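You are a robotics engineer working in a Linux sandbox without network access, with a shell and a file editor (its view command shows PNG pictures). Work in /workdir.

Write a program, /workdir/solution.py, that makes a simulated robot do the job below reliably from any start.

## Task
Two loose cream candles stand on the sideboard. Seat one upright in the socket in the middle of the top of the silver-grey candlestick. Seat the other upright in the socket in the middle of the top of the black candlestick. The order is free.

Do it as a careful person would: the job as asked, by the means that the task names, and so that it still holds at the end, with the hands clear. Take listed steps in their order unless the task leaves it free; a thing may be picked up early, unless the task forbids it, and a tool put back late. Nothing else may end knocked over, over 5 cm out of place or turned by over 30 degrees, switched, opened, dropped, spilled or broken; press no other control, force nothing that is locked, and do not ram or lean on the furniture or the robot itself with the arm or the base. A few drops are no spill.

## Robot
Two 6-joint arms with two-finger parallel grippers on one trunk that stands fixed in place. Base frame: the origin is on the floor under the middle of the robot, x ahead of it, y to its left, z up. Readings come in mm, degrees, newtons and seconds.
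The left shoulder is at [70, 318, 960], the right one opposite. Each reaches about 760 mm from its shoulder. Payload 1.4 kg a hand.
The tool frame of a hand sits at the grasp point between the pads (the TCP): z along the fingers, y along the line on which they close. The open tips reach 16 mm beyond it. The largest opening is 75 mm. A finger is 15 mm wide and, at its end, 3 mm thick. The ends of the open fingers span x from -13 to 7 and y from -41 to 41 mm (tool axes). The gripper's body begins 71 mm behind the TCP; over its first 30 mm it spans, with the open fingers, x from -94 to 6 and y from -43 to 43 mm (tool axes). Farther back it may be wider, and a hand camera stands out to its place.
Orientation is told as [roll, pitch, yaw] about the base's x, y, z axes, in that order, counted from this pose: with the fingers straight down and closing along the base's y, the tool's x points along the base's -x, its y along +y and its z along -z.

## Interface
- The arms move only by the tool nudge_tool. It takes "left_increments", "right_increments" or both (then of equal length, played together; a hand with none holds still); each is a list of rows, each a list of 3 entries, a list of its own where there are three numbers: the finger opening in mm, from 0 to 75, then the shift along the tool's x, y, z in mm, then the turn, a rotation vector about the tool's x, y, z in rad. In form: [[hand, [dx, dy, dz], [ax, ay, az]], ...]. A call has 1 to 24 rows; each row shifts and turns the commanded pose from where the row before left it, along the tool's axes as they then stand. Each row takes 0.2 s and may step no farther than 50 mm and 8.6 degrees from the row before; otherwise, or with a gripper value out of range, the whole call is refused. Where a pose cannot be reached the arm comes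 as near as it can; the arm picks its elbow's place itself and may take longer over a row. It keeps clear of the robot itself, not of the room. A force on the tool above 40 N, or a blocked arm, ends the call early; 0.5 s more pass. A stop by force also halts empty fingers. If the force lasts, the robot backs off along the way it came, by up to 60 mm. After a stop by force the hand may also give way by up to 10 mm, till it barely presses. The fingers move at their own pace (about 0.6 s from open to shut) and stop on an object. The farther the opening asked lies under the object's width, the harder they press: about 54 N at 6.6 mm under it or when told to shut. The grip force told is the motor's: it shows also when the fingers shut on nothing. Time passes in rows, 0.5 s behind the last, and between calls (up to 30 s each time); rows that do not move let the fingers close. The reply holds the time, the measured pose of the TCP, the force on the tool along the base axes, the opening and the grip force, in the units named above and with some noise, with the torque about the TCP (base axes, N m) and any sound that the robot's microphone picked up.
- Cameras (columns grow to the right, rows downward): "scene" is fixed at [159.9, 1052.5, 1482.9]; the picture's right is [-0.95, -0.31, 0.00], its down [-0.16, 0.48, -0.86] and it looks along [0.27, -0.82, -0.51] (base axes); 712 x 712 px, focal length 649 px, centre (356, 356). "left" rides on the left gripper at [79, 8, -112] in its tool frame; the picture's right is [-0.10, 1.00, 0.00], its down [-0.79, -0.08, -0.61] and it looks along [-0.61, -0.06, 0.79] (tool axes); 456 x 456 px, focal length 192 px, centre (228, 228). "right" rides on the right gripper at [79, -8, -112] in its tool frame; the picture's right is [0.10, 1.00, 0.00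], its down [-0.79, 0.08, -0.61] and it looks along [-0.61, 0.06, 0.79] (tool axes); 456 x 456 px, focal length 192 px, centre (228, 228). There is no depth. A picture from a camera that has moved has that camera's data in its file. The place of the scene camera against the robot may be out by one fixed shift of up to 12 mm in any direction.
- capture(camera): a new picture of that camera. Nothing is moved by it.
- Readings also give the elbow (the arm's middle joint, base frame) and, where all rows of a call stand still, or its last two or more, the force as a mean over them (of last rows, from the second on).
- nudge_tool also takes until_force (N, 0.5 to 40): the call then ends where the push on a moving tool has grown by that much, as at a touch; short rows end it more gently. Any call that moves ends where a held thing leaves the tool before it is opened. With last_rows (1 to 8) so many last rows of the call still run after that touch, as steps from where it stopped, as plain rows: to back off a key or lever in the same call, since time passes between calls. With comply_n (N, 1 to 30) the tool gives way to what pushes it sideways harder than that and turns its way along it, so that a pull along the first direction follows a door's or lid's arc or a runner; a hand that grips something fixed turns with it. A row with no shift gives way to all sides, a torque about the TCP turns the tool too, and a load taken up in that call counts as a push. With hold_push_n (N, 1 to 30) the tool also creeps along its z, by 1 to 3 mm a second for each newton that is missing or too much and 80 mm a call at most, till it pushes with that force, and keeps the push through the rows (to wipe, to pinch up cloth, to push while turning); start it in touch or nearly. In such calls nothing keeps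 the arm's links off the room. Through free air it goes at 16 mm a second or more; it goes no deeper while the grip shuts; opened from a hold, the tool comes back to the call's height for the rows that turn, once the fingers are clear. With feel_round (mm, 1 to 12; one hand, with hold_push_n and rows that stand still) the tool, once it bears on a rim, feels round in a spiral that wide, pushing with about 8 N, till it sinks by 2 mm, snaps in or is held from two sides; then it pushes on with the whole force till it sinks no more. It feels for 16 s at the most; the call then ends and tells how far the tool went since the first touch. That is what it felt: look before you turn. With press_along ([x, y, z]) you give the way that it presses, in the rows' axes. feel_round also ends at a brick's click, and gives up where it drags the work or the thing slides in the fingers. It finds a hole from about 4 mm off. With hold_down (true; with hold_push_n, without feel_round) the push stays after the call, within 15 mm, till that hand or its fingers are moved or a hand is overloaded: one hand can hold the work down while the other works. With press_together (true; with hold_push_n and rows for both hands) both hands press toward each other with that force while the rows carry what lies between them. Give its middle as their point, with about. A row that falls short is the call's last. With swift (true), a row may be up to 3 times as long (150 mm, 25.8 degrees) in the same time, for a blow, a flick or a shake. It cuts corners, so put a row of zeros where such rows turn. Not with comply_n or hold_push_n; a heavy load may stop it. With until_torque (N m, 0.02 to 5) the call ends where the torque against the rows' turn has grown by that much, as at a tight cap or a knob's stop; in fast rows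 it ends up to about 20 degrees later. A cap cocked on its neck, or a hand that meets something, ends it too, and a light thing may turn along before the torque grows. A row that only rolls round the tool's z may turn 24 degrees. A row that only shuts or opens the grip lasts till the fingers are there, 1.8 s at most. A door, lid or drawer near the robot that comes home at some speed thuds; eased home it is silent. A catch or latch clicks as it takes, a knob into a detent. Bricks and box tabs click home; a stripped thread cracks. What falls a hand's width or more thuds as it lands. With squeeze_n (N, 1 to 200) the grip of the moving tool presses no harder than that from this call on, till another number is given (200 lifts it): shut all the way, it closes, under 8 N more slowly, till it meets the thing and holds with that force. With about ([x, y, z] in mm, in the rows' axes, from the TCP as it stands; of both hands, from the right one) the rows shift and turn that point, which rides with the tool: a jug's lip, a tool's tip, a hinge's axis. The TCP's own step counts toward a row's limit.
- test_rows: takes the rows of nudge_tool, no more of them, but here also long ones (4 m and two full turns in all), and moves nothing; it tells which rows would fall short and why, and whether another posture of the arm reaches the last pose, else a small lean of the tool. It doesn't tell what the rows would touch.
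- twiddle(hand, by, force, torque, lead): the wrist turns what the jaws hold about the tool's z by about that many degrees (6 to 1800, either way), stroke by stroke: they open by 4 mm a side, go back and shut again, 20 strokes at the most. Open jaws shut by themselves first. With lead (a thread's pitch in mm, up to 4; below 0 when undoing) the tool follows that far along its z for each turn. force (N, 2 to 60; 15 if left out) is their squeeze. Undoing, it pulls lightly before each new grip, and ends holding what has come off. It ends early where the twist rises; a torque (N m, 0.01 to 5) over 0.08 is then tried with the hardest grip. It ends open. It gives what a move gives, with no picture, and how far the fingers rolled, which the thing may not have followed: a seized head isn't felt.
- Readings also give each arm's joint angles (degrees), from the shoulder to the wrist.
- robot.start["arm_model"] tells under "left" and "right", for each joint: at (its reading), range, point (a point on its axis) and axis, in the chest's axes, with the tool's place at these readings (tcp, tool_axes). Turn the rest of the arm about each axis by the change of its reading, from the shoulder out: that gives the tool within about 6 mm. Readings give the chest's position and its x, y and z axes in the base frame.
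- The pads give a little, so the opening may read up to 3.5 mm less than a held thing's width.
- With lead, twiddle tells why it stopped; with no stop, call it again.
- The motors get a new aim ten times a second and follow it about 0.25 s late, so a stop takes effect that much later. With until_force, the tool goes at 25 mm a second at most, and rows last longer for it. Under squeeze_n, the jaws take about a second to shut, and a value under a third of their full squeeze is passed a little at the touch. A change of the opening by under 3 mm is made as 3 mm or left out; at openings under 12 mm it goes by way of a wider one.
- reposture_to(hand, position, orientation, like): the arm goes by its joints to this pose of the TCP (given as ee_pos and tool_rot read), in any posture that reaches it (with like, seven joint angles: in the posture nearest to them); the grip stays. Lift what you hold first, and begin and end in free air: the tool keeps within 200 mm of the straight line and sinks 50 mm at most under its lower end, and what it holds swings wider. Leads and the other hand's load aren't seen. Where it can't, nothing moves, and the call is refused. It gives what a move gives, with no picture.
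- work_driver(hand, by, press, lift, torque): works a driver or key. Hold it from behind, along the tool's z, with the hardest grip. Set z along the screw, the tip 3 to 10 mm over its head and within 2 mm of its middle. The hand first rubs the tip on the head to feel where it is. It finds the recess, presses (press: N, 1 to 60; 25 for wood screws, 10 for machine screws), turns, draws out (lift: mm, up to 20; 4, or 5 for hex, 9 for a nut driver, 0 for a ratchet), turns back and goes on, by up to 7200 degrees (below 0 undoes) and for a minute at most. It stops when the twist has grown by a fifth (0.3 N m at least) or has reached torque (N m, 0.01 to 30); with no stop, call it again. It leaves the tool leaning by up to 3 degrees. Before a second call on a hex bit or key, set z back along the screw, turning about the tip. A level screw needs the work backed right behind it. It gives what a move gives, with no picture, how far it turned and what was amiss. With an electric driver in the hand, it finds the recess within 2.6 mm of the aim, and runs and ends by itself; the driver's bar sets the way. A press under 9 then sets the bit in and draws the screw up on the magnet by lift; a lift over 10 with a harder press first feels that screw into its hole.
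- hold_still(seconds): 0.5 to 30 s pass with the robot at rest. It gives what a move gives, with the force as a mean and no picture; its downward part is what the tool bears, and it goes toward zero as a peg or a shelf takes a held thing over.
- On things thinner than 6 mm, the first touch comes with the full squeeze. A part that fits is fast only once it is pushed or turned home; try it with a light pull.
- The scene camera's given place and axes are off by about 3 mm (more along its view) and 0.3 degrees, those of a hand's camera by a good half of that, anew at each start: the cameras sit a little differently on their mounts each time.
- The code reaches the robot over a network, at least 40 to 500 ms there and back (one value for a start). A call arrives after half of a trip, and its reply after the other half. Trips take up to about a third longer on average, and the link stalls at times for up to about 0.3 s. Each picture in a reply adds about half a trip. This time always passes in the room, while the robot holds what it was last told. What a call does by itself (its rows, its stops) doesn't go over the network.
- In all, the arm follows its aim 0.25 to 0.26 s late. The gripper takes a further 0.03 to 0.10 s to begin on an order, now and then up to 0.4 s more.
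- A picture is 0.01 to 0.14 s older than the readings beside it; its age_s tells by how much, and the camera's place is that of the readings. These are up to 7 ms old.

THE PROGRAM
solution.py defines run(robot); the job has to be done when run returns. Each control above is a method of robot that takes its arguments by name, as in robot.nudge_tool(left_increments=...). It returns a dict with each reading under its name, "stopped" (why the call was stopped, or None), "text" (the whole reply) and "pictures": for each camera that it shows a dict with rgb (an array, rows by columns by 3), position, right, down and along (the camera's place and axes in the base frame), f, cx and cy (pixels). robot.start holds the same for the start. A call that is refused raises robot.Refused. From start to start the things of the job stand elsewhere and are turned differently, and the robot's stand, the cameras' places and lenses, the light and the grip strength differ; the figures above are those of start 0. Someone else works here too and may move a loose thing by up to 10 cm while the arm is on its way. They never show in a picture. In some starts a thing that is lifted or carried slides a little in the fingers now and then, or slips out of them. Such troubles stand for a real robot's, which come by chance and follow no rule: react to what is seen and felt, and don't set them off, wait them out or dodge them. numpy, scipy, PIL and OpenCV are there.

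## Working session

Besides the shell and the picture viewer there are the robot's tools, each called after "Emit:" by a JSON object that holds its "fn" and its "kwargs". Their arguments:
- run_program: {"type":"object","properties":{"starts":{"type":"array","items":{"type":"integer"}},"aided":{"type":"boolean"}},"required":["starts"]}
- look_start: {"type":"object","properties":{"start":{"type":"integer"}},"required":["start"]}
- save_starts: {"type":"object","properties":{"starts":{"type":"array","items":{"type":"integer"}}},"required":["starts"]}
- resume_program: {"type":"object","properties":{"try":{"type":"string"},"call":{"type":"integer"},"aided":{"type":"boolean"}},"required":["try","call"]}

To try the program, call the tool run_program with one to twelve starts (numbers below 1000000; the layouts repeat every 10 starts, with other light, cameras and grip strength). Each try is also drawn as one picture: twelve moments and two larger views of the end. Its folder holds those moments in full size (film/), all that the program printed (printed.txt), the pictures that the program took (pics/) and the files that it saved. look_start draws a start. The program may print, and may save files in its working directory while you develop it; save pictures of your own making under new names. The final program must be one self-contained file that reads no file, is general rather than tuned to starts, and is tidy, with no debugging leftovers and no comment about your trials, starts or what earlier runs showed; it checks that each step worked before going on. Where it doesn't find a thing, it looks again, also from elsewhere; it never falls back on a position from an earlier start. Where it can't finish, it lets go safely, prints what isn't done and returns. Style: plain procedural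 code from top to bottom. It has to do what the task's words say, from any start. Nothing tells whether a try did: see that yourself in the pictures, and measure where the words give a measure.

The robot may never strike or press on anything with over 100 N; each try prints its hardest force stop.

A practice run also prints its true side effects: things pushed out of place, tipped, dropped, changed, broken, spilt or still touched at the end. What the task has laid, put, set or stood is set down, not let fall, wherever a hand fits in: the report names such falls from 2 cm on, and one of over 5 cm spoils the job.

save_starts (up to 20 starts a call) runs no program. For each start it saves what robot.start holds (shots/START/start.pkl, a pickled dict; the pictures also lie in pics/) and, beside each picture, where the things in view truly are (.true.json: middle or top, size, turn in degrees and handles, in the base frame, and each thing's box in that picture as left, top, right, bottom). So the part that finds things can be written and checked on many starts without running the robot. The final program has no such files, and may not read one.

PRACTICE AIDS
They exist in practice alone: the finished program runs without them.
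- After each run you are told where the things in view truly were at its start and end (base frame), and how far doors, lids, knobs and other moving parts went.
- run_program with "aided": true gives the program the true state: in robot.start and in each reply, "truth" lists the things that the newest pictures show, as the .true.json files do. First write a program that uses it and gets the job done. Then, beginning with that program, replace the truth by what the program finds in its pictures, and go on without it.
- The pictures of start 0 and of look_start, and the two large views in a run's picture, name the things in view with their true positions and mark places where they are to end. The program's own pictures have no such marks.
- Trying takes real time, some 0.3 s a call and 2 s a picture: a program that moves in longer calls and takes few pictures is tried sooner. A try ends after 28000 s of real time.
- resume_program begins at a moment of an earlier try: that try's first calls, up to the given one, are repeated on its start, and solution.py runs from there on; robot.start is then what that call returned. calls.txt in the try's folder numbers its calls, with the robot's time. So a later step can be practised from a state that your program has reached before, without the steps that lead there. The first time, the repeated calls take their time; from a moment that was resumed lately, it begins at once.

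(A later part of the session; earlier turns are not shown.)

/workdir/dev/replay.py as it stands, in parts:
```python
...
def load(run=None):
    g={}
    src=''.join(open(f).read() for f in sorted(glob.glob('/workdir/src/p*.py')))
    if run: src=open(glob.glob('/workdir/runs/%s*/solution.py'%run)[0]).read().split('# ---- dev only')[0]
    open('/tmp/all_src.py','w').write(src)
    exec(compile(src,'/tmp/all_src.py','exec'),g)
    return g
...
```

```bash
cd /workdir; cat src/p5*.py src/p6*.py
```

```text
# ---------------------------------------------------------------- moving and looking

# Poses of the left hand (x, y, z, pitch, yaw) that overlook the sideboard; the right hand's are mirrored.
LOOKOUTS = [(290, 290, 1140, 48, -15), (300, 170, 1140, 48, -30), (320, 200, 1125, 52, 0), (300, 260, 1135, 50, -45)]
SPARE_LOOKOUTS = [(300, 330, 1140, 42, 20), (310, 60, 1150, 42, -25), (390, 230, 1200, 32, -15), (310, 110, 1150, 42, 10)]


class Setback(Exception):
    """A step did not work; the program takes stock and tries anew."""


def true_pose(world, hand):
    """Where the tool truly is, by its reading and the joint offsets."""
    joints = read_joints(world, hand)
    tcp, rot, _, _ = forward(world.arm[hand], np.array([joints, joints + joint_offsets(world, hand)]))
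    position, axes = read_pose(world, hand)
    return position + tcp[1] - tcp[0], rot[1] @ rot[0].T @ axes


def holds(world, hand):
    return world.held is not None and world.held.hand == hand


def command(world, hand, positions, rotations, rest=1, **options):
    """Send the tool through poses in the readings' frame, a row for each, and let it rest."""
    rows = []
    here, axes = world.aim[hand]
    for position, rot in zip(positions, rotations):
        twist = turn_vector(axes.T @ rot)
        count = 1 + int(max(np.linalg.norm(position - here) / 45, np.degrees(np.linalg.norm(twist)) / 8))
        for _ in range(count):
            rows.append([float(world.opening[hand]), ((position - here) / count @ axes).tolist(), (twist / count).tolist()])
            axes = axes @ turn(twist / count)
        here = position
    rows += [[float(world.opening[hand]), [0.0] * 3, [0.0] * 3]] * rest
    for first in range(0, len(rows), 24):
        world.reply = world.robot.nudge_tool(**{hand + "_increments": rows[first:first + 24]}, **options)
        if world.reply["stopped"]:
            break
    astray = world.reply["stopped"] or np.linalg.norm(read_pose(world, hand)[0] - here) > 30
    world.aim[hand] = read_pose(world, hand) if astray else (here, axes)
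    if holds(world, hand) and world.reply[hand + "_width"] < 14:
        world.held = None
        raise Setback("the candle slipped out of the %s hand" % hand)
    if astray:
        raise Setback("the %s hand did not get where it was sent (%s)" % (hand, world.reply["stopped"] or "no stop"))


def learn_lag(arm, lag, joints, way, miss):
    """Correct a second filter, of each joint's sag and friction, by what a move through these joints missed."""
    tcp, _, points, axes = forward(arm, joints[-1])
    by_tool = np.linalg.pinv(np.c_[np.cross(axes, tcp - points), 250 * axes].T, 1e-3)
    scatter = by_tool @ by_tool.T
    travelled = np.abs(joints[-1] - joints[0])
    lag.cov[:6, :6] += 0.04 * scatter + np.diag(np.radians(0.017 ** 2) * travelled)
    idle = np.abs(joints[-1] - joints[-2]) < np.radians([0, 0.12, 0.12, 0.12, 0, 0])
    noise = (0.6 if len(joints) == 2 else 1.5) * scatter + np.diag(np.radians(0.07) ** 2 + idle)
    slope = np.c_[np.eye(6), np.diag(way)]
    gain = lag.cov @ slope.T @ np.linalg.inv(slope @ lag.cov @ slope.T + noise)
    lag.state += gain @ np.clip(miss, -0.03, 0.03)
    lag.cov -= gain @ slope @ lag.cov


def drive(world, hand, positions, rotations, in_free_air=True):
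    """Move through true poses, leading each joint by what its sag and its friction take."""
    arm, lag = world.arm[hand], world.lag[hand]
    position, rot = true_pose(world, hand)
    joints = inverse(arm, np.vstack([position, positions]), np.concatenate([[rot], rotations]))[0]
    ways = np.clip(np.diff(joints, axis=0) / np.radians([0.35, 0.05, 0.1, 0.1, 0.2, 0.2]), -1, 1)
    ways[:, 1] *= np.linalg.norm((positions - arm.point[0])[:, :2], axis=1) / 500
    leads = np.vstack([np.zeros(6), lag.state[:6] + ways * lag.state[6:]])
    tcp, axes = forward(arm, joints + leads - joint_offsets(world, hand))[:2]
    reading = read_pose(world, hand)
    command(world, hand, reading[0] + tcp[1:] - tcp[0], axes[1:] @ axes[0].T @ reading[1])
    if in_free_air:
        position, rot = true_pose(world, hand)
        learn_lag(arm, lag, joints, ways[-1], joints[-1] - inverse(arm, position[None], rot[None])[0][0])


def move(world, hand, waypoints, step=25.0):
    """Move through true poses, on arcs about the arm's base."""
    corners = [true_pose(world, hand), *waypoints]
    legs = [arc(world, hand, a, b, step) for a, b in zip(corners, corners[1:])]
    drive(world, hand, *(np.concatenate(part) for part in zip(*legs)))


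def shift(world, hand, up, back=0.0, step=10.0):
    """Move up, and back from where the fingers point."""
    position, rot = true_pose(world, hand)
    ahead = np.cross(rot[:, 1], UP)
    move(world, hand, [(position + UP * up - unit(ahead) * back, rot)], step)


def grip_of(world):
    """Foot and axis of the held candle in the tool's frame."""
    held = world.held
    return held.mount[0] + held.mount[1] @ held.foot, held.mount[1] @ held.axis


def loaded_balls(world, hand):
    """The hand's balls as it is now, with those of a candle in it."""
    balls = hand_balls(hand, max(world.opening[hand], 20))
    if not holds(world, hand):
        return balls
    foot, axis = grip_of(world)
    return np.vstack([balls, [(*(foot + axis * h), 11) for h in (8, 24, 40)]])


def path_to(world, hand, end):
    return find_path(world, hand, true_pose(world, hand), end, loaded_balls(world, hand), obstacles(world, hand))


def travel(world, hand, end):
    """Go to a true pose by a path that is clear of the things, for the hand and for what it holds."""
    path = path_to(world, hand, end)
    if path is None:
        raise Setback("there is no clear path for the %s hand" % hand)
    move(world, hand, path[1:])


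def set_opening(world, hand, opening, rest=3, **options):
    world.opening[hand] = opening
    command(world, hand, [], [], rest, **options)


def take_view(world, hand):
    """A new picture of a hand's camera, with a candle in that hand masked out."""
    picture = world.robot.capture(camera=hand)["pictures"][hand]
    view = make_view(picture, hand, read_joints(world, hand), read_pose(world, hand), world.reply[hand + "_width"])
    view.hand_mask = view.mask.copy()
    if holds(world, hand):
        paint_thing(view.mask, view, "candle", world.held.foot, world.held.axis, 3)
    world.view = view  #DEV
    return view


def look(world, hand, needed=None):
    """Look from where the hand is; the needed thing has to be seen, and nothing may have left its place."""
    view = take_view(world, hand)
    study(world, view)
    LOGP('see', [(t.kind, t.in_place, int(t.filled), round(t.too_high, 1)) for t in world.things])
    for thing in world.things:
        if (thing is needed and not thing.in_place) or (thing.in_place is False and not thing.doubted):
            thing.doubted = True
            raise Setback("the %s is not where it was" % NAME[thing.kind])
    return view


def lookout(hand, numbers=LOOKOUTS[0]):
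    x, y, z, pitch, yaw = numbers
    return np.array([x, y * SIDE[hand], z], float), hand_axes(pitch, yaw * SIDE[hand])


def leave_start(world, hand):
    """Back away from the sideboard before rising, since leaves may hang beside the fingers."""
    position, rot = true_pose(world, hand)
    yaw = bearing(world, hand, position)
    back = np.linalg.norm((position - world.arm[hand].point[0])[:2]) - 175
    world.opening[hand] = APPROACH_OPENING
    clear = pulled_in(world, hand, (position, rot), max(back, 0), position[2] + 10)
    raised = pulled_in(world, hand, (position, hand_axes(30, yaw)), max(back - 25, 0), 1080)
    move(world, hand, [clear, raised, lookout(hand)])
    world.started.add(hand)


def retreat(world, hand):
    """Bring a hand from wherever it is to its first lookout."""
    if hand not in world.started:
        return leave_start(world, hand)
    if not holds(world, hand) and world.opening[hand] != APPROACH_OPENING:
        set_opening(world, hand, APPROACH_OPENING)
    if np.linalg.norm(true_pose(world, hand)[0] - lookout(hand)[0]) > 40:
        shift(world, hand, 25, 0 if holds(world, hand) else 35)
        travel(world, hand, lookout(hand))


def survey(world):
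    """Look over the sideboard with both hands' cameras, and from further places if something is lacking."""
    views = []
    for lookouts, hand in itertools.product((LOOKOUTS, SPARE_LOOKOUTS), HANDS):
        if lookouts is SPARE_LOOKOUTS and not lacking(world):
            break
        for numbers in lookouts:
            path = path_to(world, hand, lookout(hand, numbers))
            if path is None:
                continue
            move(world, hand, path[1:])
            views.append(take_view(world, hand))
            study(world, views[-1])
            world.things = [thing for thing in world.things if thing.missed < min(thing.seen, 2)]
            for kind in lacking(world):
                discover(world, views[-1], kind)
        if len({view.hand for view in views}) == 2:
            world.plants = find_plants(world, views)
        travel(world, hand, lookout(hand))
    LOGP('things', [(t.kind, t.seen, int(t.missed), int(t.filled), foot_of(world, t)[:2].round()) for t in world.things], len(world.plants))


# ---------------------------------------------------------------- the job

# Steps (ahead of the socket's middle, above its rim, lean) that hook the foot in, straighten and lower the candle.
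HOOKS = ([(6, 6, 15), (5, 3, 15), (4, 0.5, 15), (2, -0.5, 15), (0, -1.5, 15), (-2, -2.5, 14), (-2, -3, 12)],
         [(6, 6, 20), (5, 3, 20), (3, 1.5, 20), (1, 0.5, 20), (-1, -0.5, 18), (-2, -1.5, 15), (-2, -2.5, 12.5)])
LOWERING = [(-1.5, -3.5, 10), (-1, -4.7, 7.5), (-0.5, -6.5, 5), (0, -9, 2.5), (0, -12, 0), (0, -15.5, 0)]
ATTEMPTS = 10


def camera_mount(world, view):
    """Place and axes of a view's camera in the tool's frame."""
    place, camera, _ = true_camera(world, view)
    position, rot = true_pose(world, view.hand)
    return (place - position) @ rot, rot.T @ camera


def fit_held(world, view, mask, slide, across, swing):
    """Fit the held candle, which may have slid, shifted and swung about the line on which the pads close."""
    held = world.held
    return fit_candle(view, mask, held.foot, held.axis, -held.mount[0] @ held.mount[1], held.mount[1][1], slide, across, swing)


def follow_held(world, view, mask, loosely=False):
    """Keep up with a candle that slides or swings in the fingers."""
    held = world.held
    held.mount = camera_mount(world, view)
    slid, swung = fit_held(world, view, mask, 6.0, 0.1, 0.2), fit_held(world, view, mask, 6.0, 0.3, 6.0)
    if slid is None or swung is None:
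        return
    swing = angle_between(swung.axis, held.axis)
    fit = swung if loosely or swung.support > slid.support + (0.25 if swing < 7 else 0) else slid
    LOGP('held', 'swung' if fit is swung else 'slid', np.array([((f.foot - held.foot) @ held.axis, angle_between(f.axis, held.axis), 100 * f.support) for f in (slid, swung)]).ravel())
    if fit.support > 0.5:
        held.foot, held.axis = fit.foot, fit.axis


def stop_short(world, hand, thing, yaw):
    """Go to a pose well above and before a thing, and see whether all is still in place."""
    top = foot_of(world, thing) + UP * HEIGHT[thing.kind]
    poses = [(top + UP * rise - heading(yaw + swerve) * back, hand_axes(50, yaw + swerve))
             for swerve, rise, back in itertools.product((0, -25, 25), (80, 130), (75, 130))]
    costs = costs_at(world, hand, poses, loaded_balls(world, hand)) + 0.3 * np.arange(len(poses))
    if costs.min() < 1e4:
        travel(world, hand, poses[costs.argmin()])
        view = look(world, hand)
        if thing.in_place is False:
            raise Setback("the %s is not where it was" % NAME[thing.kind])
        if holds(world, hand):
            follow_held(world, view, view.hand_mask)


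def take_candle(world, job):
    hand, candle = job.hand, job.candle
    stop_short(world, hand, candle, job.take_yaw)
    travel(world, hand, taking_poses(job.grip, foot_of(world, candle), job.take_yaw)[0])
    look(world, hand, candle)
    for attempt in range(4):
        move(world, hand, [holding_pose(job.grip, foot_of(world, candle), job.take_yaw)], 12.0)
        look(world, hand, candle)
        position, rot = true_pose(world, hand)
        error = holding_pose(job.grip, foot_of(world, candle), job.take_yaw)[0] - position
        LOGP('grasp err', error @ hand_axes(90, job.take_yaw))
        if abs(error @ rot[:, 1]) < 1.2 and np.linalg.norm(error) < 3.5:
            break
    set_opening(world, hand, 0, 7, squeeze_n=50)
    if not 15 < world.reply[hand + "_width"] < 23:
        raise Setback("the fingers did not close on the candle")
    view = take_view(world, hand)
    foot, axis, _ = expected_pose(world, view, candle)
    world.things = [thing for thing in world.things if thing is not candle]
    world.held = held = SimpleNamespace(hand=hand, mount=camera_mount(world, view), foot=foot, axis=axis,
                                        origin=foot_of(world, candle))
    for lift, freedom in (0, (0.1, 2.0, 0.5)), (20, (2.0, 0.15, 1.0)):
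        if lift:
            shift(world, hand, lift, step=8.0)
            view = take_view(world, hand)
        fit = fit_held(world, view, view.hand_mask, *freedom)
        if fit is None or fit.support < 0.5:
            raise Setback("the candle is not seen between the fingers")
        LOGP('lifted', lift, *grip_of(world), fit.foot - held.foot, np.degrees(fit.axis - held.axis), fit.support)
        held.foot, held.axis = fit.foot, fit.axis


def let_go(world):
    hand, world.held = world.held.hand, None
    set_opening(world, hand, APPROACH_OPENING)
    shift(world, hand, 20, 45, 12.0)


def put_down(world):
    """Stand the held candle on the sideboard, at a free spot near to where it was taken."""
    hand, grip = world.held.hand, grip_of(world)
    options = []
    for x, y in itertools.product((0, 50, 100), (0, -60, 60, -120, 120)):
        spot = world.held.origin + [x, y, 0]
        cost, yaw = best_yaw(world, hand, grip, spot, taking_poses, ())
        cost += costs_at(world, hand, [holding_pose(grip, spot, yaw)], loaded_balls(world, hand))[0]
        options.append((cost + np.hypot(x, y) / 50, spot, yaw))
    _, spot, yaw = min(options, key=lambda option: option[0])
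    travel(world, hand, holding_pose(grip, spot + UP * 25, yaw))
    view = take_view(world, hand)
    study(world, view)
    follow_held(world, view, view.hand_mask, True)
    spot[2] = world.state[TOP]
    for height in 10, 3, -2, -5:
        position, rot = holding_pose(grip_of(world), spot + UP * height, yaw)
        drive(world, hand, position[None], rot[None], height > 5)
    let_go(world)


def look_at_socket(world, job, loosely=False):
    """Take a picture that tells anew where the candlestick is and how the candle sits in the hand."""
    view = take_view(world, job.hand)
    let_joints_wander(world, view)
    seen = recognise(world, view, job.stick, view.mask)
    mask = view.hand_mask.copy()
    paint_thing(mask, view, job.stick.kind, *expected_pose(world, view, job.stick)[:2])
    follow_held(world, view, mask, loosely)
    LOGP('look', seen, *over_socket(world, job))
    return seen


def over_socket(world, job):
    """The held candle's foot from the middle of the rim (ahead, left, up), and its lean (back, right)."""
    position, rot = true_pose(world, job.hand)
    foot, axis = grip_of(world)
    local = turn(np.radians(job.seat_yaw) * UP)
    return (position + rot @ foot - rim_of(world, job.stick)) @ local, -np.degrees(np.arcsin(rot @ axis @ local))[:2]


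def steer(world, job, ahead, height, lean):
    """Bring the held candle's foot to a place over or in the socket; tell how much too high it stays."""
    foot = rim_of(world, job.stick) + heading(job.seat_yaw) * ahead + UP * height
    position, rot = holding_pose(grip_of(world), foot, job.seat_yaw, lean)
    drive(world, job.hand, position[None], rot[None], height > 2)
    LOGP('   ', np.array([ahead, height, lean]), (np.concatenate(over_socket(world, job)) - [ahead, 0, height, lean, 0])[:4])
    return over_socket(world, job)[0][2] - height


def try_socket(world, job, hook, loosely):
    """One try at bringing the candle into the socket; tell how deep it is in."""
    for ahead, height in (8, 23), (8, 16), (7, 10):
        steer(world, job, ahead, height, hook[0][2])
        if height < 20 and not look_at_socket(world, job, loosely and height == 16):
            raise Setback("the %s is not where it was" % NAME[job.stick.kind])
    for ahead, height, lean in hook + LOWERING:
        if steer(world, job, ahead, height, lean) > 6.5 and height < 0:
            break
    view = take_view(world, job.hand)
    mask = view.hand_mask.copy()
    paint_thing(mask, view, job.stick.kind, *expected_pose(world, view, job.stick)[:2])
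    follow_held(world, view, mask)
    LOGP('RESULT', job.stick.kind, over_socket(world, job)[0])
    return -over_socket(world, job)[0][2]


def seat_candle(world, job):
    hand, stick = job.hand, job.stick
    stop_short(world, hand, stick, job.seat_yaw)
    if stick.filled > 0:
        raise Setback("the %s holds a candle already" % NAME[stick.kind])
    travel(world, hand, seating_poses(grip_of(world), rim_of(world, stick), job.seat_yaw)[0])
    if not look_at_socket(world, job):
        raise Setback("the %s is not where it was" % NAME[stick.kind])
    for loosely, hook in itertools.product((False, True), HOOKS):
        depth = try_socket(world, job, hook, loosely)
        if depth > 10:
            break
        shift(world, hand, 18 + depth, step=6.0)
    else:
        put_down(world)
        raise Setback("the candle did not go into the %s" % NAME[stick.kind])
    stick.filled = 1
    let_go(world)
    look(world, hand)
    travel(world, hand, lookout(hand))
    if stick.filled < 1:
        raise Setback("no candle is seen in the %s" % NAME[stick.kind])


def plan_held(world, sticks, kind):
    """A job for the candle that is in a hand already, by preference at the candlestick of this kind."""
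    hand = world.held.hand
    for stick in sorted(sticks, key=lambda stick: stick.kind != kind):
        cost, yaw = best_yaw(world, hand, grip_of(world), rim_of(world, stick), seating_poses, [stick])
        if cost < 1e4:
            return SimpleNamespace(hand=hand, stick=stick, seat_yaw=yaw)
    put_down(world)
    raise Setback("no candlestick can be reached with this grip")


def fill_next(world):
    """Seat one more candle."""
    sticks = [stick for stick in candlesticks(world) if stick.filled < 1]
    if not world.held:
        job = plan_next(world, best_known(world, "candle", loose_count(world)), sticks)
        if job is None:
            raise Setback("no loose candle and empty candlestick are found within reach")
        LOGP('JOB', job.hand, job.stick.kind, foot_of(world, job.candle), job.grip[0], job.take_yaw, job.seat_yaw, job.cost)
        world.goal = job.stick.kind
        take_candle(world, job)
    seat_candle(world, plan_held(world, sticks, world.goal))


def empty_kinds(world):
    return [kind for kind in ("silver", "black") if not any(stick.filled > 0 for stick in best_known(world, kind, 1))]


def run(robot):
    world = new_world(robot)
    for _ in range(ATTEMPTS):
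        try:
            for hand in HANDS:
                retreat(world, hand)
            survey(world)
            for _ in empty_kinds(world):
                fill_next(world)
            for hand in HANDS:
                look(world, hand)
            if not empty_kinds(world):
                break
        except (Setback, robot.Refused) as trouble:
            print("Setback:", trouble)
            LOGP('SETBACK', trouble)
    else:
        give_up(world)
    for kind in empty_kinds(world):
        print("Not done: no candle is seated in the %s." % NAME[kind])
    for stick in candlesticks(world):
        if stick.filled > 0 and stick.too_high > 4:
            print("Not done: the candle in the %s stands %.0f mm too high." % (NAME[stick.kind], stick.too_high))


def give_up(world):
    """Stand a held candle down and draw the hands back, as far as that can be done."""
    for _ in range(3):
        try:
            if world.held:
                retreat(world, world.held.hand)
                put_down(world)
            for hand in HANDS:
                retreat(world, hand)
            return
        except (Setback, world.robot.Refused) as trouble:
            print("Setback:", trouble)
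```

```bash
cd /workdir; cat dev/debug.py dev/e9.py dev/replay.py dev/vis.py; cat /tmp/t8.py; cat /tmp/ed.py
```

```text
# ---- dev only
import pickle, traceback
np.set_printoptions(suppress=True, linewidth=200, precision=1)
_LOG = []
_OUT = open('trace.txt', 'w', buffering=1)
def LOGP(*a):
    a = [round(x, 2) if isinstance(x, float) else x for x in a]
    print(len(_LOG), *a, file=_OUT)
    if isinstance(a[0], str) and a[0] in ('RESULT',): print(len(_LOG), *a)
class _Spy:
    def __init__(s, robot): s._r = robot; s.start = robot.start; s.Refused = robot.Refused; _LOG.append(('start', {}, robot.start))
    def __getattr__(s, name):
        def call(**k):
            r = getattr(s._r, name)(**k); _LOG.append((name, k, r)); return r
        return call
_run = run
def run(robot):
    try: _run(_Spy(robot))
    except Exception: print(traceback.format_exc()[-500:])
    finally: pickle.dump(_LOG, open('log.pkl', 'wb'))
OLD=[(-1.5,-3.5,10),(-1,-4.7,7.5),(-.5,-6.5,5),(0,-9,2.5),(0,-12,0),(0,-15.5,0)]
NEW=[(-3.5,-5.5,11.5),(-3,-7,9),(-2,-9,6),(-1,-11.5,3),(0,-14,0),(0,-17,0)]
STRAT={
 'B':(15,[(6,6,15),(5,3,15),(4,.5,15),(2,-.5,15),(0,-1.5,15),(-2,-2.5,14),(-2,-3,12)]+OLD),
 'P':(15,[(6,6,15),(5,3,15),(4,1,15,2),(1.5,0,15),(-1.5,-1,15),(-4,-2,15),(-4,-4,13.5)]+NEW),
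 'M':(21,[(7,7,24),(6,5,22.3),(5,3,20.8),(4,1.5,19.4),(2,.7,18.1),(-.5,0,16.8),(-3,-1,15.5),(-4,-3.5,13.7)]+NEW),
 'F':(20,[(6,6,20),(5,3,20),(4,1.3,20,2),(1.5,.6,20),(-1.5,-.3,20),(-4,-1.3,20),(-4,-3,17),(-4,-4,14)]+NEW),
}
def attempt(world,job,name):
    lean0,path=STRAT[name]
    for ahead,height in (8,23),(8,16),(7,10):
        steer(world,job,ahead,height,lean0)
        if height==10: look_at_socket(world,job)
    for a,h,l,*rep in path:
        e=steer(world,job,a,h,l)
        low=0
        for _ in range(rep[0] if rep else 0):
            if e<1: break
            low+=e*.5; e=steer(world,job,a,h-low,l)-low
        if e>9 and h<0: break
    return -over_socket(world,job)[0][2]
def seat_candle(world,job):
    hand,stick=job.hand,job.stick
    stop_short(world,hand,stick,job.seat_yaw)
    travel(world,hand,seating_poses(grip_of(world),rim_of(world,stick),job.seat_yaw)[0])
    look_at_socket(world,job)
    order=list(STRAT)*2; k=int(world.robot.start['left_ee_pos'][0]*10)%len(STRAT); order=order[k:]+order[:k]
    res=''
    for n,name in enumerate(order*2):
        LOGP('TRY',name)
        depth=attempt(world,job,name)
        if n<len(order): LOGP('RES',name,stick.kind,depth>8,over_socket(world,job)[0]); res+=name+'-+'[int(depth>8)]
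        if n>=len(order)-1 and depth>10: break
        if depth<=8: take_view(world,hand)
        shift(world,hand,18+depth,step=6.)
    print(stick.kind,res)
    stick.filled=1
    let_go(world)
    look(world,hand)
    travel(world,hand,lookout(hand))
import sys, pickle, glob, numpy as np
sys.path.insert(0,'/workdir/dev')
import vis
np.set_printoptions(suppress=True, linewidth=200, precision=1)
class End(BaseException): pass
class Refused(Exception): pass
def load(run=None):
    g={}
    src=''.join(open(f).read() for f in sorted(glob.glob('/workdir/src/p*.py')))
    if run: src=open(glob.glob('/workdir/runs/%s*/solution.py'%run)[0]).read().split('# ---- dev only')[0]
    open('/tmp/all_src.py','w').write(src)
    exec(compile(src,'/tmp/all_src.py','exec'),g)
    return g
class Mock:
    Refused=Refused
    def __init__(s,log,stop=None): s.log=log; s.i=1; s.start=log[0][2]; s.stop=stop or len(log)
    def __getattr__(s,name):
        def call(**k):
            if s.i>=s.stop: raise End()
            n,kk,r=s.log[s.i]
            if n!=name: print('diverged at',s.i,n,name); raise End()
            s.i+=1
            return r
        return call
def replay(run,stop=None,g=None,quiet=False):
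    g=g or load(run)
    log=pickle.load(open(glob.glob('/workdir/runs/%s*/log.pkl'%run)[0],'rb'))
    m=Mock(log,stop)
    g['LOGP']=(lambda *a:None) if quiet else (lambda *a: print(m.i,*[round(x,2) if isinstance(x,float) else x for x in a]))
    nw=g['new_world']; box={}
    def new_world(start): box['w']=nw(start); return box['w']
    g['new_world']=new_world; g['_mock']=m
    try: g['run'](m)
    except End: pass
    except g['Setback'] as e: print('Setback',e)
    g['new_world']=nw
    return g,box['w'],log
def show(g,w,view,extra=(),sc=2,box=(0,0,456,456),things=None,mask=True):
    qs=[np.zeros((0,2))]
    for t in (w.things if things is None else things):
        f,a,_=g['expected_pose'](w,view,t)
        p,s,n=g['placed_outline'](view,t.kind,f,a,3.0,True); qs[0]=np.vstack([qs[0],s[p[:,2]>20]])
    for kind,f,a in extra:
        p,s,n=g['placed_outline'](view,kind,f,a,3.0,True); qs.append(s[p[:,2]>20])
    rgb=view.rgb.copy()
    if mask: 
        import cv2
        e=cv2.dilate(view.mask,np.ones((2,2),np.uint8))-view.mask; rgb[e>0]=(0,255,255)
    qs=[q[(np.abs(q)<1000).all(1)] for q in qs]
    return vis.draw(np.clip(rgb,0,255),qs,box,sc,flip=True)
import numpy as np, cv2
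from scipy.spatial.transform import Rotation as Rot
from scipy.ndimage import map_coordinates, gaussian_filter
from scipy.optimize import least_squares
UP=np.array([0,0,1.])
def stick(H,a=(34.7,0,24.8,12.6,7.05,20.1,12.55,0.5,6.25,36.4,17.8,16.05,13.4,10.4)):
    return np.array([(a[0],a[1]),(a[2],a[3]),(a[4],a[5]),(a[6],(H-16)*a[7]),(a[8],H-a[9]),(a[10],H-a[11]),(a[12],H-a[11]+.01),(a[12],H),(a[13],H+.001)],float)
CANDLE=np.array([(10,0),(10,75.)])
def cam_of(p):
    R=np.array([p['right'],p['down'],p['along']],float).T
    U,_,V=np.linalg.svd(R)
    return dict(p=np.array(p['position'],float),R=U@V,f=p['f'],c=np.array([p['cx'],p['cy']])-0.5)
def project(cam,P):
    Q=(P-cam['p'])@cam['R']
    return cam['f']*Q[...,:2]/np.maximum(Q[...,2:],1)+cam['c']
def frame(foot,axis,eye):
    e=eye-foot; h=e@axis; u=e-h*axis; d=np.linalg.norm(u); u=u/d
    return np.array([u,np.cross(axis,u),axis]).T,d,h
def outline(prof,d,h,step=2.0,rings=None):
    """points in object frame (x to the eye); returns seg index i, fraction t, azimuth, kind"""
    out=[]
    lim=[]
    for i in range(len(prof)-1):
        (r0,h0),(r1,h1)=prof[i],prof[i+1]
        if h1-h0<0.1: lim.append(np.pi if h>h0 else 0); continue
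        s=(r1-r0)/(h1-h0); c=(r0+s*(h-h0))/d
        a=np.arccos(np.clip(c,-1,1)); lim.append(a)
        if abs(c)<1:
            n=max(2,int(np.hypot(r1-r0,h1-h0)/step))
            for t in (np.arange(n)+.5)/n:
                out+= [(i,t,a,0),(i,t,-a,0)]
    lim=[np.pi if h<prof[0,1] else 0]+lim+[np.pi if h>prof[-1,1] else 0]
    for i in (rings if rings is not None else range(len(prof))):
        n=int(2*np.pi*prof[i,0]/step)
        for a in (np.arange(n)+.5)/n*2*np.pi-np.pi:
            f=int(abs(a)<lim[i])+int(abs(a)<lim[i+1])
            if f: out.append((min(i,len(prof)-2),float(i==len(prof)-1),a,f))
    o=np.array(out)
    P,T=points(prof,o)
    ray=np.array([d,0,h])-P; ray/=np.linalg.norm(ray,axis=1)[:,None]
    S=P[:,None]+ray[:,None]*np.arange(1.5,70,1.5)[None,:,None]
    hid=(np.hypot(S[...,0],S[...,1])<np.interp(S[...,2],prof[:,1],prof[:,0],left=-1,right=-1)-.3).any(1)
    return o[~hid]
def points(prof,o):
    i=o[:,0].astype(int); t=o[:,1:2]; a=o[:,2]
    rh=prof[i]*(1-t)+prof[i+1]*t; dd=prof[i+1]-prof[i]
    P=np.c_[rh[:,0]*np.cos(a),rh[:,0]*np.sin(a),rh[:,1]]
    T=np.where(o[:,3:4]==0,np.c_[dd[:,0]*np.cos(a),dd[:,0]*np.sin(a),dd[:,1]],np.c_[-np.sin(a),np.cos(a),0*a])
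    return P,T/np.linalg.norm(T,axis=1)[:,None]
def img_outline(cam,prof,foot,axis=UP,step=2.0,rings=None,o=None):
    F,d,h=frame(foot,axis,cam['p'])
    if o is None: o=outline(prof,d,h,step,rings)
    P,T=points(prof,o)
    q=project(cam,foot+P@F.T); t=project(cam,foot+(P+.1*T)@F.T)-q
    n=np.c_[t[:,1],-t[:,0]]; n/=np.linalg.norm(n,axis=1)[:,None]+1e-12
    return o,q,n
def gray(rgb): return rgb.astype(np.float32)@np.array([.3,.45,.25],np.float32)
def edges(g,q,n,w):
    s=np.arange(-w-1,w+1.01,.25)
    X=q[:,None]+n[:,None]*s[None,:,None]
    v=map_coordinates(g,[X[...,1],X[...,0]],order=3,mode='nearest',prefilter=False)
    D=np.abs(v[:,4:]-v[:,:-4]); s=s[2:-2]
    k=np.clip(np.argmax(D*np.exp(-.5*(s/w/1.2)**2),1),1,len(s)-2); i=np.arange(len(q))
    a,b,c=D[i,k-1],D[i,k],D[i,k+1]
    off=s[k]+.25*np.clip(.5*(a-c)/np.minimum(a-2*b+c,-1e-6),-3,3)
    ok=(np.abs(off)<w)&(q>2).all(1)&(q<g.shape[0]-3).all(1)
    return off,b*ok
def draw(rgb,qs,box=None,sc=4,flip=False,gamma=.7):
    if box is None:
        a=np.vstack(qs); box=np.r_[a.min(0)-8,a.max(0)+8]
    x0,y0,x1,y1=np.clip(np.array(box).astype(int),0,rgb.shape[0])
    im=(255*(rgb[y0:y1,x0:x1]/255.)**gamma).astype(np.uint8)
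    im=cv2.resize(im,None,fx=sc,fy=sc,interpolation=cv2.INTER_CUBIC)
        for u,v in q: cv2.circle(im,(int((u-x0+.5)*sc*16-8),int((v-y0+.5)*sc*16-8)),12,[(255,0,0),(0,255,0),(0,128,255),(255,255,0)][k%4],-1,cv2.LINE_AA,4)
    return im[::-1,::-1] if flip else im
def sheet(ims,name='/tmp/a.png',W=1500):
    from PIL import Image
    x=y=hh=0; pos=[]
    for i in ims:
        if x+i.shape[1]>W and x: x=0;y+=hh+4;hh=0
        pos.append((x,y)); x+=i.shape[1]+4; hh=max(hh,i.shape[0])
    S=Image.new('RGB',(min(W,max(p[0]+i.shape[1] for p,i in zip(pos,ims))),y+hh))
    for p,i in zip(pos,ims): S.paste(Image.fromarray(np.ascontiguousarray(i)),p)
    S.save(name)
import sys; sys.path.insert(0,'/workdir/dev')
from replay import *
g=load()
np.set_printoptions(precision=2,sign=' ',floatmode='fixed')
run,a,b=sys.argv[1],int(sys.argv[2]),int(sys.argv[3])
log=pickle.load(open('/workdir/runs/%s/log.pkl'%run,'rb'))
st=log[0][2]
arm={h:g['read_arm_model'](st,h) for h in('left','right')}
aim={h:(np.array(st[h+'_ee_pos'],float),g['orientation'](st[h+'_tool_rot'])) for h in('left','right')}
prev=st
for i,(n,k,r) in enumerate(log):
    if n!='nudge_tool': continue
    for h in aim:
        if h+'_increments' in k:
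            p,R=aim[h]
            for o,d,t in k[h+'_increments']: p=p+R@np.array(d); R=R@g['turn'](np.array(t))
            aim[h]=p,R
            if a<=i+1<=b:
                rd=lambda r:(np.array(r[h+'_ee_pos'],float),g['orientation'](r[h+'_tool_rot']))
                P=[aim[h],rd(prev),rd(r)]
                q=np.degrees(g['inverse'](arm[h],np.array([x[0] for x in P]),np.array([x[1] for x in P]))[0])
                print(i+1,len(k[h+'_increments']),'q',np.array(r[h+'_joint angles'])[[1,3,4]],'cmd-q0',(q[0]-q[1])[1:4],'moved',(q[2]-q[1])[1:4],'lag',(q[0]-q[2])[1:4],'F',np.array(r[h+'_contact_force'])[[0,2]], round(r['clock']-prev['clock'],1))
    prev=r
def sub(path, old, new, count=1):
    s=open(path).read(); assert s.count(old)>=1,(path,old); open(path,'w').write(s.replace(old,new,count))
def cut(path, a, b, new):
    s=open(path).read(); i=s.index(a); j=s.index(b,i) if b else len(s); open(path,'w').write(s[:i]+new+s[j:])
```

```bash
cd /workdir; cat runs/016_start87/printed.txt; grep -v "^[0-9]*     " runs/016_start87/trace.txt | cut -c1-220 | head -150
```

```text
Setback: the candle is not where it was
silver B+P+M+F+B+P+M+F+
Setback: the candle is not seen between the fingers
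Setback: the right hand did not get where it was sent (no stop)
Setback: the right hand did not get where it was sent (no stop)
Setback: the right hand did not get where it was sent (no stop)
Setback: the right hand did not get where it was sent (stopped in row 6 (right hand): the arm was blocked; the commanded pose is now the measured one)
Setback: the right hand did not get where it was sent (no stop)
Setback: the right hand did not get where it was sent (stopped in row 5 (right hand): the force on the tool passed its limit at 40 N (the readings are from after the stop); the commanded pose is now the measured one)
black B+P+M+F+B+P+M+F+
21 things [('black', 8, 0, -1, array([647., -61.])), ('candle', 6, 0, 0, array([564.,  11.])), ('candle', 3, 0, 0, array([649., 274.])), ('silver', 3, 0, -1, array([697., 360.]))] 34
21 JOB left silver [648.8 273.9 879.1] [46.8 -0.  22.8] -2.55 5.39 3.43
23 see [('black', None, -1, 0.0), ('candle', None, 0, 0.0), ('candle', True, 0, 0.0), ('silver', True, -1, 0.0)]
25 see [('black', None, -1, 0.0), ('candle', None, 0, 0.0), ('candle', True, 0, 0.0), ('silver', True, -1, 0.0)]
27 see [('black', None, -1, 0.0), ('candle', None, 0, 0.0), ('candle', False, 0, 0.0), ('silver', True, -1, 0.0)]
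27 SETBACK the candle is not where it was
47 things [('black', 16, 0, -1, array([629., -53.])), ('candle', 14, 0, 0, array([544.,  17.])), ('candle', 13, 0, 0, array([621., 281.])), ('silver', 13, 0, -1, array([669., 373.]))] 36
47 JOB left silver [620.8 281.4 878.4] [34.4 -0.  24.1] -1.91 6.85 2.01
49 see [('black', None, -1, 0.0), ('candle', None, 0, 0.0), ('candle', True, 0, 0.0), ('silver', True, -1, 0.0)]
51 see [('black', None, -1, 0.0), ('candle', None, 0, 0.0), ('candle', True, 0, 0.0), ('silver', True, -1, 0.0)]
53 see [('black', None, -1, 0.0), ('candle', None, 0, 0.0), ('candle', True, 0, 0.0), ('silver', True, -1, 0.0)]
53 grasp err [ 2.5 -0.  -3.2]
55 see [('black', None, -1, 0.0), ('candle', None, 0, 0.0), ('candle', True, 0, 0.0), ('silver', True, -1, 0.0)]
55 grasp err [-3.5 -0.5  0.1]
57 lifted 0 [31.2 -0.4 22.4] [-0.8  0.  -0.6] [ 1.3 -0.8 -2.1] [ 0.   0.  -0.2] 0.79
59 lifted 20 [33.   1.1 21.2] [-0.8  0.  -0.6] [ 0.2 -0.1  0.5] [ 0.1  0.  -0.8] 0.96
61 see [('black', None, -1, 0.0), ('candle', None, 0, 0.0), ('silver', True, -1, 0.0)]
61 held slid [-0.1  0.  92.6  0.3  5.5 92.5]
63 held slid [ -0.2   0.  100.   -0.2   1.3 100. ]
63 look True [-8.7  0.2 29.5] [14.9 -0.3]
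63 TRY B
67 held slid [ 0.   0.2 98.6  0.   0.6 98.6]
67 look True [6.9 1.3 8.8] [14.6  0.2]
80 RES B silver True [  1.8   0.1 -15.2]
81 TRY P
85 held slid [-0.   0.2 96.6 -0.   1.4 97.8]
85 look True [6.7 0.4 8.8] [14.6  0.2]
98 RES P silver True [  1.8  -0.1 -15.3]
99 TRY M
103 held slid [ 0.   0.2 98.7  0.   0.9 98.8]
103 look True [ 8.  -0.2 10.8] [21.2  0. ]
117 RES M silver True [  3.2   0.3 -15.5]
118 TRY F
122 held slid [-0.   0.1 96.1 -0.   1.  96.2]
122 look True [ 7.6 -0.3 10.4] [20.2 -0. ]
136 RES F silver True [  1.7   0.6 -14.9]
137 TRY B
141 held slid [-0.   0.  96.1 -0.1  1.  97.4]
141 look True [ 5.7 -0.1  7.6] [14.6  0. ]
154 RES B silver True [  1.7   0.3 -15.2]
155 TRY P
159 held slid [-0.   0.  98.7 -0.1  1.1 97.4]
159 look True [ 7.3  0.1 12.5] [14.9 -0. ]
172 RES P silver True [  1.8   0.8 -14.6]
173 TRY M
177 held slid [ 0.   0.  98.7 -0.   1.  97.4]
177 look True [ 8.1  0.2 11.4] [21.3  0. ]
191 RES M silver True [  3.    0.4 -15. ]
192 TRY F
196 held slid [-0.   0.  97.4 -0.1  1.1 97.4]
196 look True [ 6.3 -0.1  8.6] [19.8 -0.1]
210 RES F silver True [  1.6  -0.4 -14.3]
213 see [('black', None, -1, 0.0), ('candle', None, 0, 0.0), ('silver', True, 2, np.float64(0.1))]
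214 JOB right black [544.7  15.9 879.3] [57.7 -0.  23.3] 33.08 23.35 4.42
216 see [('black', True, -1, 0.0), ('candle', True, 0, 0.0), ('silver', True, 2, np.float64(0.1))]
218 see [('black', True, -1, 0.0), ('candle', True, 0, 0.0), ('silver', True, 3, np.float64(0.1))]
220 see [('black', True, -1, 0.0), ('candle', True, 0, 0.0), ('silver', True, 3, np.float64(0.1))]
220 grasp err [-5.5  1.8  0.1]
222 see [('black', True, -1, 0.0), ('candle', True, 0, 0.0), ('silver', True, 3, np.float64(0.1))]
222 grasp err [-3.3  0.7 -0.6]
224 lifted 0 [55.   0.6 21.6] [-0.9 -0.  -0.4] [-0.2  0.7 -1.8] [0.5 0.  0.2] 0.55
226 SETBACK the candle is not seen between the fingers
246 things [('black', 28, 0, -1, array([625., -55.])), ('silver', 40, 0, 3, array([661., 367.]))] 30
248 see [('black', True, -1, 0.0), ('silver', True, 3, np.float64(0.1))]
248 held slid [-0.   0.  39.3  0.1  4.7 40.2]
250 held slid [-0.   0.  38.2 -0.2  1.2 59.1]
250 look True [-9.2  2.6 22.2] [14.5  0. ]
250 TRY B
254 held slid [ 0.1  0.  42.5 -0.1  1.5 59.1]
254 look True [ 7.6  0.2 11.6] [15. -0.]
266 RES B black False [ 4.3  0.8 -0.7]
268 TRY P
272 held slid [-0.   0.  42.9 -0.   0.8 64.8]
272 look True [ 6.8 -0.2  6.4] [14.6 -0.1]
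283 RES P black False [ 2.8  0.7 -0.6]
285 TRY M
289 held swung [-0.5  0.  50.  -0.   4.3 89.2]
289 look True [10.3 -1.6  8.6] [25.   1.2]
301 RES M black False [ 2.9 -0.5 -0.5]
303 TRY F
307 held slid [ 0.   0.1 95.3  0.2  1.8 96.5]
307 look True [ 6.7 -1.7  6.9] [19.3 -0.2]
321 RES F black True [  3.4   0.2 -14.1]
322 TRY B
326 held slid [ 0.3  0.1 97.6  0.4  2.3 98.8]
326 look True [6.9 0.1 6.9] [14.9  0. ]
339 RES B black True [  1.1   1.  -12.3]
340 SETBACK the right hand did not get where it was sent (no stop)
360 things [('black', 43, 0, -1, array([624., -56.])), ('silver', 49, 0, 3, array([661., 366.]))] 31
361 SETBACK the right hand did not get where it was sent (no stop)
381 things [('black', 51, 0, -1, array([624., -55.])), ('silver', 57, 0, 3, array([661., 367.]))] 28
383 see [('black', True, -1, 0.0), ('silver', True, 3, np.float64(0.1))]
383 held slid [  0.1   0.1 100.    0.3   2.7 100. ]
385 held slid [-0.1  0.  89.4 -0.   1.  92.9]
385 look True [-8.7 -1.6 23.7] [14.7 -0.2]
385 TRY B
389 held slid [ 0.   0.1 98.8  0.1  1.9 97.6]
389 look True [7.  0.1 6.7] [14.7  0. ]
402 RES B black True [  4.7   0.2 -13.9]
403 SETBACK the right hand did not get where it was sent (no stop)
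404 SETBACK the right hand did not get where it was sent (stopped in row 6 (right hand): the arm was blocked; the commanded pose is now the measured one)
405 SETBACK the right hand did not get where it was sent (no stop)
406 SETBACK the right hand did not get where it was sent (stopped in row 5 (right hand): the force on the tool passed its limit at 40 N (the readings are from after the stop); the commanded pose is now the measured one)
426 things [('black', 62, 0, -1, array([623., -54.])), ('silver', 66, 0, 3, array([660., 368.]))] 32
428 see [('black', True, -1, 0.0), ('silver', True, 3, np.float64(0.1))]
428 held swung [ 1.4  0.1 80.5  2.4 11.8 93. ]
430 held slid [-0.   0.1 93.1  0.   0.1 94.3]
430 look True [-5.9  0.3 22.4] [14.5 -0.2]
430 TRY B
434 held slid [ 0.   0.1 94.3  0.1  0.4 96.6]
434 look True [ 8.6  1.3 13.2] [15.5  0.1]
447 RES B black True [ -0.2   0.8 -15.5]
448 TRY P
452 held slid [ 0.   0.  95.5  0.1  0.5 94.3]
452 look True [6.1 0.4 9.1] [14.9  0.1]
465 RES P black True [ -0.   -0.1 -15.5]
466 TRY M
470 held slid [ 0.   0.1 97.2  0.1  0.4 98.6]
470 look True [ 7.3 -0.3  7.9] [20.6 -0.1]
484 RES M black True [  1.1   0.5 -14.3]
485 TRY F
489 held slid [-0.   0.  96.6  0.1  0.5 97.7]
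489 look True [ 7.8 -0.5  9.3] [19.8 -0.1]
503 RES F black True [  1.3   0.6 -14. ]
504 TRY B
508 held slid [ 0.   0.  96.5  0.1  0.4 95.3]
508 look True [6.2 0.4 8.1] [14.5 -0.1]
521 RES B black True [  0.7  -0.5 -13.8]
522 TRY P
526 held slid [-0.   0.  95.4  0.1  0.6 96.5]
526 look True [6.5 0.4 7.7] [14.8  0.2]
539 RES P black True [  0.8   0.5 -15.1]
540 TRY M
544 held slid [ -0.    0.  100.   -0.    0.1 100. ]
544 look True [ 7.3 -0.2  7. ] [20.8 -0.2]
558 RES M black True [  0.2   0.  -15.3]
559 TRY F
563 held slid [ 0.2  0.1 97.3  0.2  0.1 97.3]
563 look True [ 7.2 -0.1  7.9] [19.6  0. ]
577 RES F black True [  0.4  -0.2 -16.4]
580 see [('black', True, 2, np.float64(2.1)), ('silver', True, 3, np.float64(0.1))]
582 see [('black', True, 3, np.float64(2.1)), ('silver', True, 3, np.float64(0.1))]
583 see [('black', True, 3, np.float64(2.1)), ('silver', True, 3, np.float64(0.1))]
```

View /workdir/runs/016_start87/film.png

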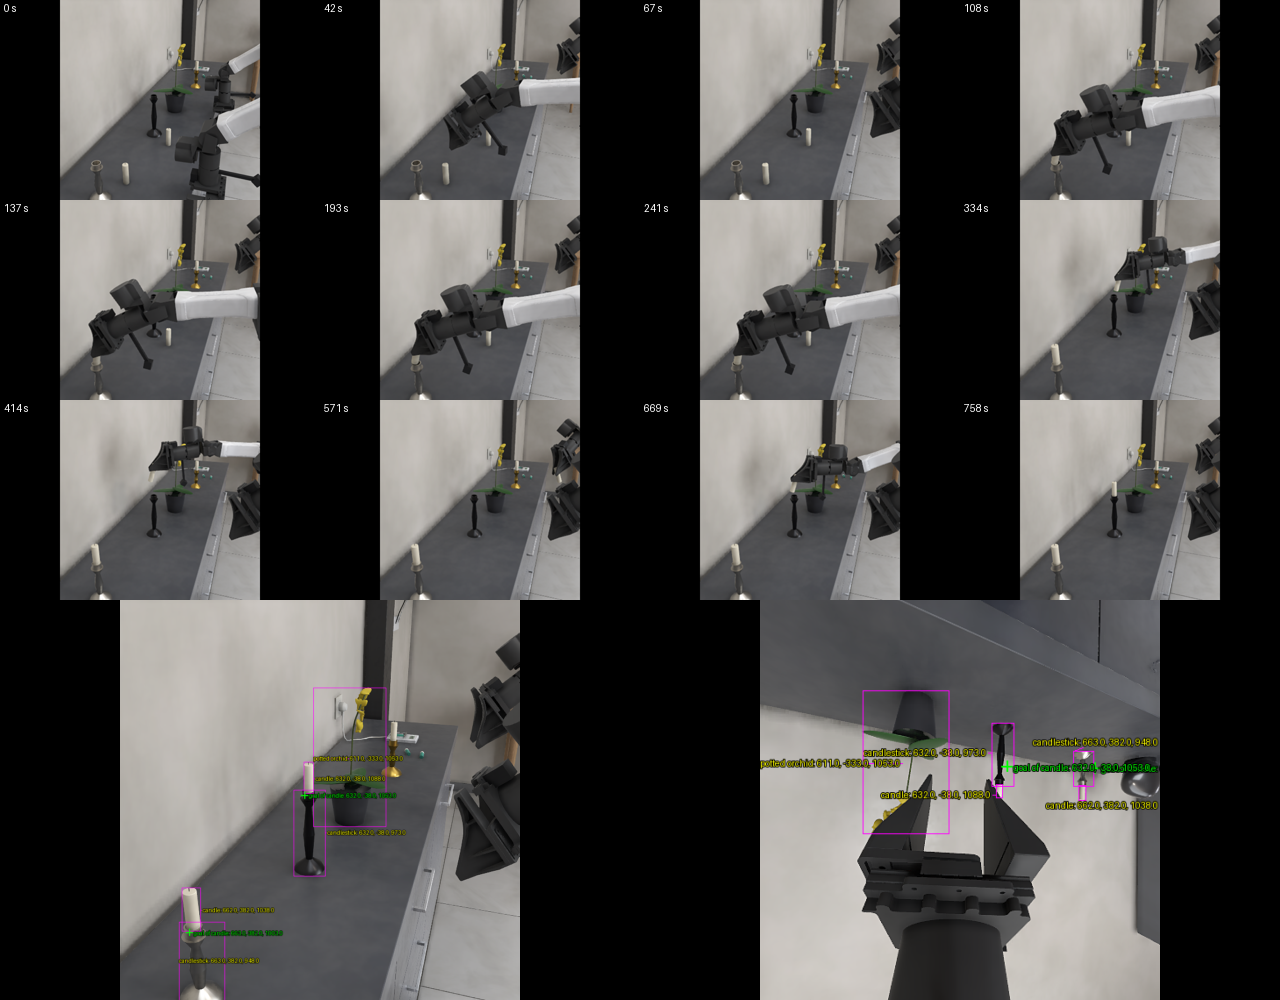

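```bash
cd /workdir; cat > /tmp/t9.py <<'E'
import sys,pickle,numpy as np
np.set_printoptions(suppress=True,linewidth=200,precision=1)
run=sys.argv[1]
log=pickle.load(open('/workdir/runs/%s/log.pkl'%run,'rb'))
for rng in sys.argv[2:]:
    a,b=map(int,rng.split('-'))
    for i in range(a-1,b):
        n,k,r=log[i]
        if n!='nudge_tool': print(i+1,n,k); continue
        h='left' if 'left_increments' in k else 'right'
        rows=k[h+'_increments']
        print(i+1,h,len(rows),'sum',np.sum([x[1] for x in rows],0),np.degrees(np.sum([x[2] for x in rows],0)),'pos',r[h+'_ee_pos'],r[h+'_tool_rot'],'q',r[h+'_joint angles'],'F',r[h+'_contact_force'],r[h+'_width'],round(r['clock'],1))
        t=[l for l in r['text'].split('\n') if not l.startswith(('left_','right_','clock','chest'))]
        if len(t): print('      ',' | '.join(t)[:400])
    print()
E
python3 /tmp/t9.py 016_start87 337-342 360-362 401-408
```

```text
337 right 2 sum [ 2.1 -0.1  4.3] [ 0.1  2.5 -0.1] pos [629.4, -33.1, 1139.4] [8.4, -72.3, 15.5] q [25.1, 35.4, 0.0, 50.2, 21.8, 90.8, 2.9] F [-4.9, -2.5, -3.2] 17.5 429.0
       right joints allow a turn about the tool's z of: [110.0, -120.0]
338 right 2 sum [ 2.8 -0.1  4. ] [ 0.2  2.5 -0. ] pos [632.1, -31.7, 1133.7] [7.1, -69.4, 16.7] q [25.1, 39.6, 0.0, 41.9, 28.9, 90.8, 3.0] F [-11.0, -5.0, -6.9] 17.5 430.1
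       right joints allow a turn about the tool's z of: [110.0, -120.0]
339 right 2 sum [-4.9  0.1 -7.9] [-0.1 -0.8 -0. ] pos [630.4, -31.7, 1132.5] [7.0, -69.2, 16.8] q [25.2, 39.2, 0.0, 42.8, 28.6, 90.9, 3.0] F [13.1, 5.5, 6.0] 17.5 431.4
       right joints allow a turn about the tool's z of: [110.0, -120.0]
340 right 8 sum [27.9  0.1 17.8] [ 0.3  7.7 -0.2] pos [632.6, -30.4, 1174.3] [8.7, -72.4, 15.3] q [25.2, 46.0, 0.0, 22.8, 38.5, 90.7, 3.0] F [-9.0, -4.2, 2.6] 17.5 433.7
       right joints allow a turn about the tool's z of: [110.0, -120.0]
341 right 9 sum [ 20.7  -1.3 -25.1] [0.3 3.7 0.1] pos [626.0, -32.8, 1175.7] [8.2, -71.1, 15.4] q [25.4, 46.4, 0.0, 20.4, 42.0, 91.3, 3.2] F [-6.2, -3.7, 1.4] 17.5 436.2
       right joints allow a turn about the tool's z of: [110.0, -30.0]
342 right 20 sum [ 154.  -121.7 -333.5] [ 9.2 15.4  2.3] pos [306.9, -281.0, 1166.6] [-2.7, -42.1, 15.4] q [1.9, -19.9, 0.0, 82.4, 75.7, 83.7, -10.0] F [2.2, 0.7, 3.9] 17.5 441.1
       right joints allow a turn about the tool's z of: [140.0, -110.0]

360 right 9 sum [  7.7 -20.4 -23.5] [21.7 -0.5 21.4] pos [305.4, -284.0, 1167.1] [-4.2, -44.3, 17.1] q [1.1, -22.3, 0.0, 85.0, 73.3, 83.1, -11.5] F [1.8, -0.5, 4.6] 17.5 470.0
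       right joints allow a turn about the tool's z of: [140.0, -110.0]
361 right 13 sum [-167.2  120.8  200.2] [-8.8 -2.3 -2. ] pos [514.8, -92.8, 1137.8] [2.9, -47.3, 19.6] q [24.4, 27.6, 0.0, 42.7, 62.3, 90.7, 3.3] F [-5.9, -2.6, -7.0] 17.5 473.4
       right joints allow a turn about the tool's z of: [110.0, -120.0]
362 right 5 sum [ 6.7 -5.9  0.5] [0.4 5.5 0.4] pos [512.2, -97.5, 1131.2] [2.8, -42.2, 19.2] q [23.9, 36.4, 0.0, 26.1, 75.2, 90.4, 3.5] F [-8.1, -2.3, -5.5] 17.5 475.1
       right joints allow a turn about the tool's z of: [110.0, -120.0]

401 right 2 sum [ 2.9 -0.   3.9] [ 0.1  2.5 -0. ] pos [632.1, -31.6, 1135.8] [7.2, -69.6, 16.6] q [25.2, 39.8, 0.0, 41.4, 29.1, 90.9, 3.0] F [-7.6, -4.1, -5.0] 17.5 530.3
       right joints allow a turn about the tool's z of: [110.0, -120.0]
402 right 2 sum [-8.9  0.2 -7.4] [-0.1 -1.7  0. ] pos [633.3, -30.7, 1131.6] [7.1, -69.6, 16.6] q [25.2, 39.6, 0.0, 42.6, 28.0, 90.9, 3.0] F [7.7, 3.4, 3.4] 17.5 531.5
       right joints allow a turn about the tool's z of: [110.0, -120.0]
403 right 7 sum [25.2 -0.7 15.2] [0.2 7.3 0. ] pos [634.0, -31.5, 1193.6] [11.1, -75.5, 12.8] q [25.1, 46.2, 0.0, 20.4, 37.6, 90.8, 3.0] F [-8.3, -4.5, 5.8] 17.5 533.6
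       right joints allow a turn about the tool's z of: [110.0, -120.0]
404 right 6 sum [168.2  -7.6  61.1] [ 1.3 28.2 -0.4] pos [640.3, -28.2, 1135.6] [7.7, -69.7, 16.2] q [25.1, 43.8, 0.0, 34.4, 31.9, 90.6, 3.1] F [-7.3, -2.6, -4.1] 17.5 536.0
       right joints allow a turn about the tool's z of: [110.0, -120.0] | stops so far: 1 | stopped in row 6 (right hand): the arm was blocked; the commanded pose is now the measured one
405 right 5 sum [80.6 -3.4 31.5] [ 0.6 15.2 -0.2] pos [645.8, -22.6, 1186.2] [13.8, -77.1, 11.1] q [25.1, 48.0, 0.0, 20.9, 33.6, 89.9, 3.1] F [-31.6, -14.4, -3.9] 17.5 537.7
       right joints allow a turn about the tool's z of: [110.0, -120.0] | stops so far: 1
406 right 5 sum [77.1 -3.6  7.1] [ 0.6 15.   0. ] pos [637.0, -25.4, 1151.0] [8.8, -70.0, 16.1] q [25.1, 47.4, 0.0, 24.1, 38.2, 89.7, 3.1] F [-17.8, -8.6, -11.7] 17.5 540.0
       right joints allow a turn about the tool's z of: [110.0, -120.0] | stops so far: 2, the hardest at 40 N | stopped in row 5 (right hand): the force on the tool passed its limit at 40 N (the readings are from after the stop); the commanded pose is now the measured one
407 right 4 sum [ -7.3   1.2 -40.3] [-0.1  1.9 -0.1] pos [606.1, -38.7, 1155.8] [7.6, -66.1, 17.5] q [25.2, 38.5, 0.0, 35.3, 39.8, 89.5, 3.1] F [12.7, 6.0, 7.5] 17.5 541.5
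       right joints allow a turn about the tool's z of: [110.0, -120.0] | stops so far: 2, the hardest at 40 N
408 right 20 sum [ 166.2 -114.1 -321.6] [10.3 14.2  2.5] pos [302.3, -283.6, 1161.4] [0.7, -54.2, 13.6] q [-4.7, -32.1, 0.0, 97.8, 61.7, 74.5, -11.0] F [0.5, 0.7, 2.8] 17.5 546.3
       right joints allow a turn about the tool's z of: [140.0, -110.0] | stops so far: 2, the hardest at 40 N
```

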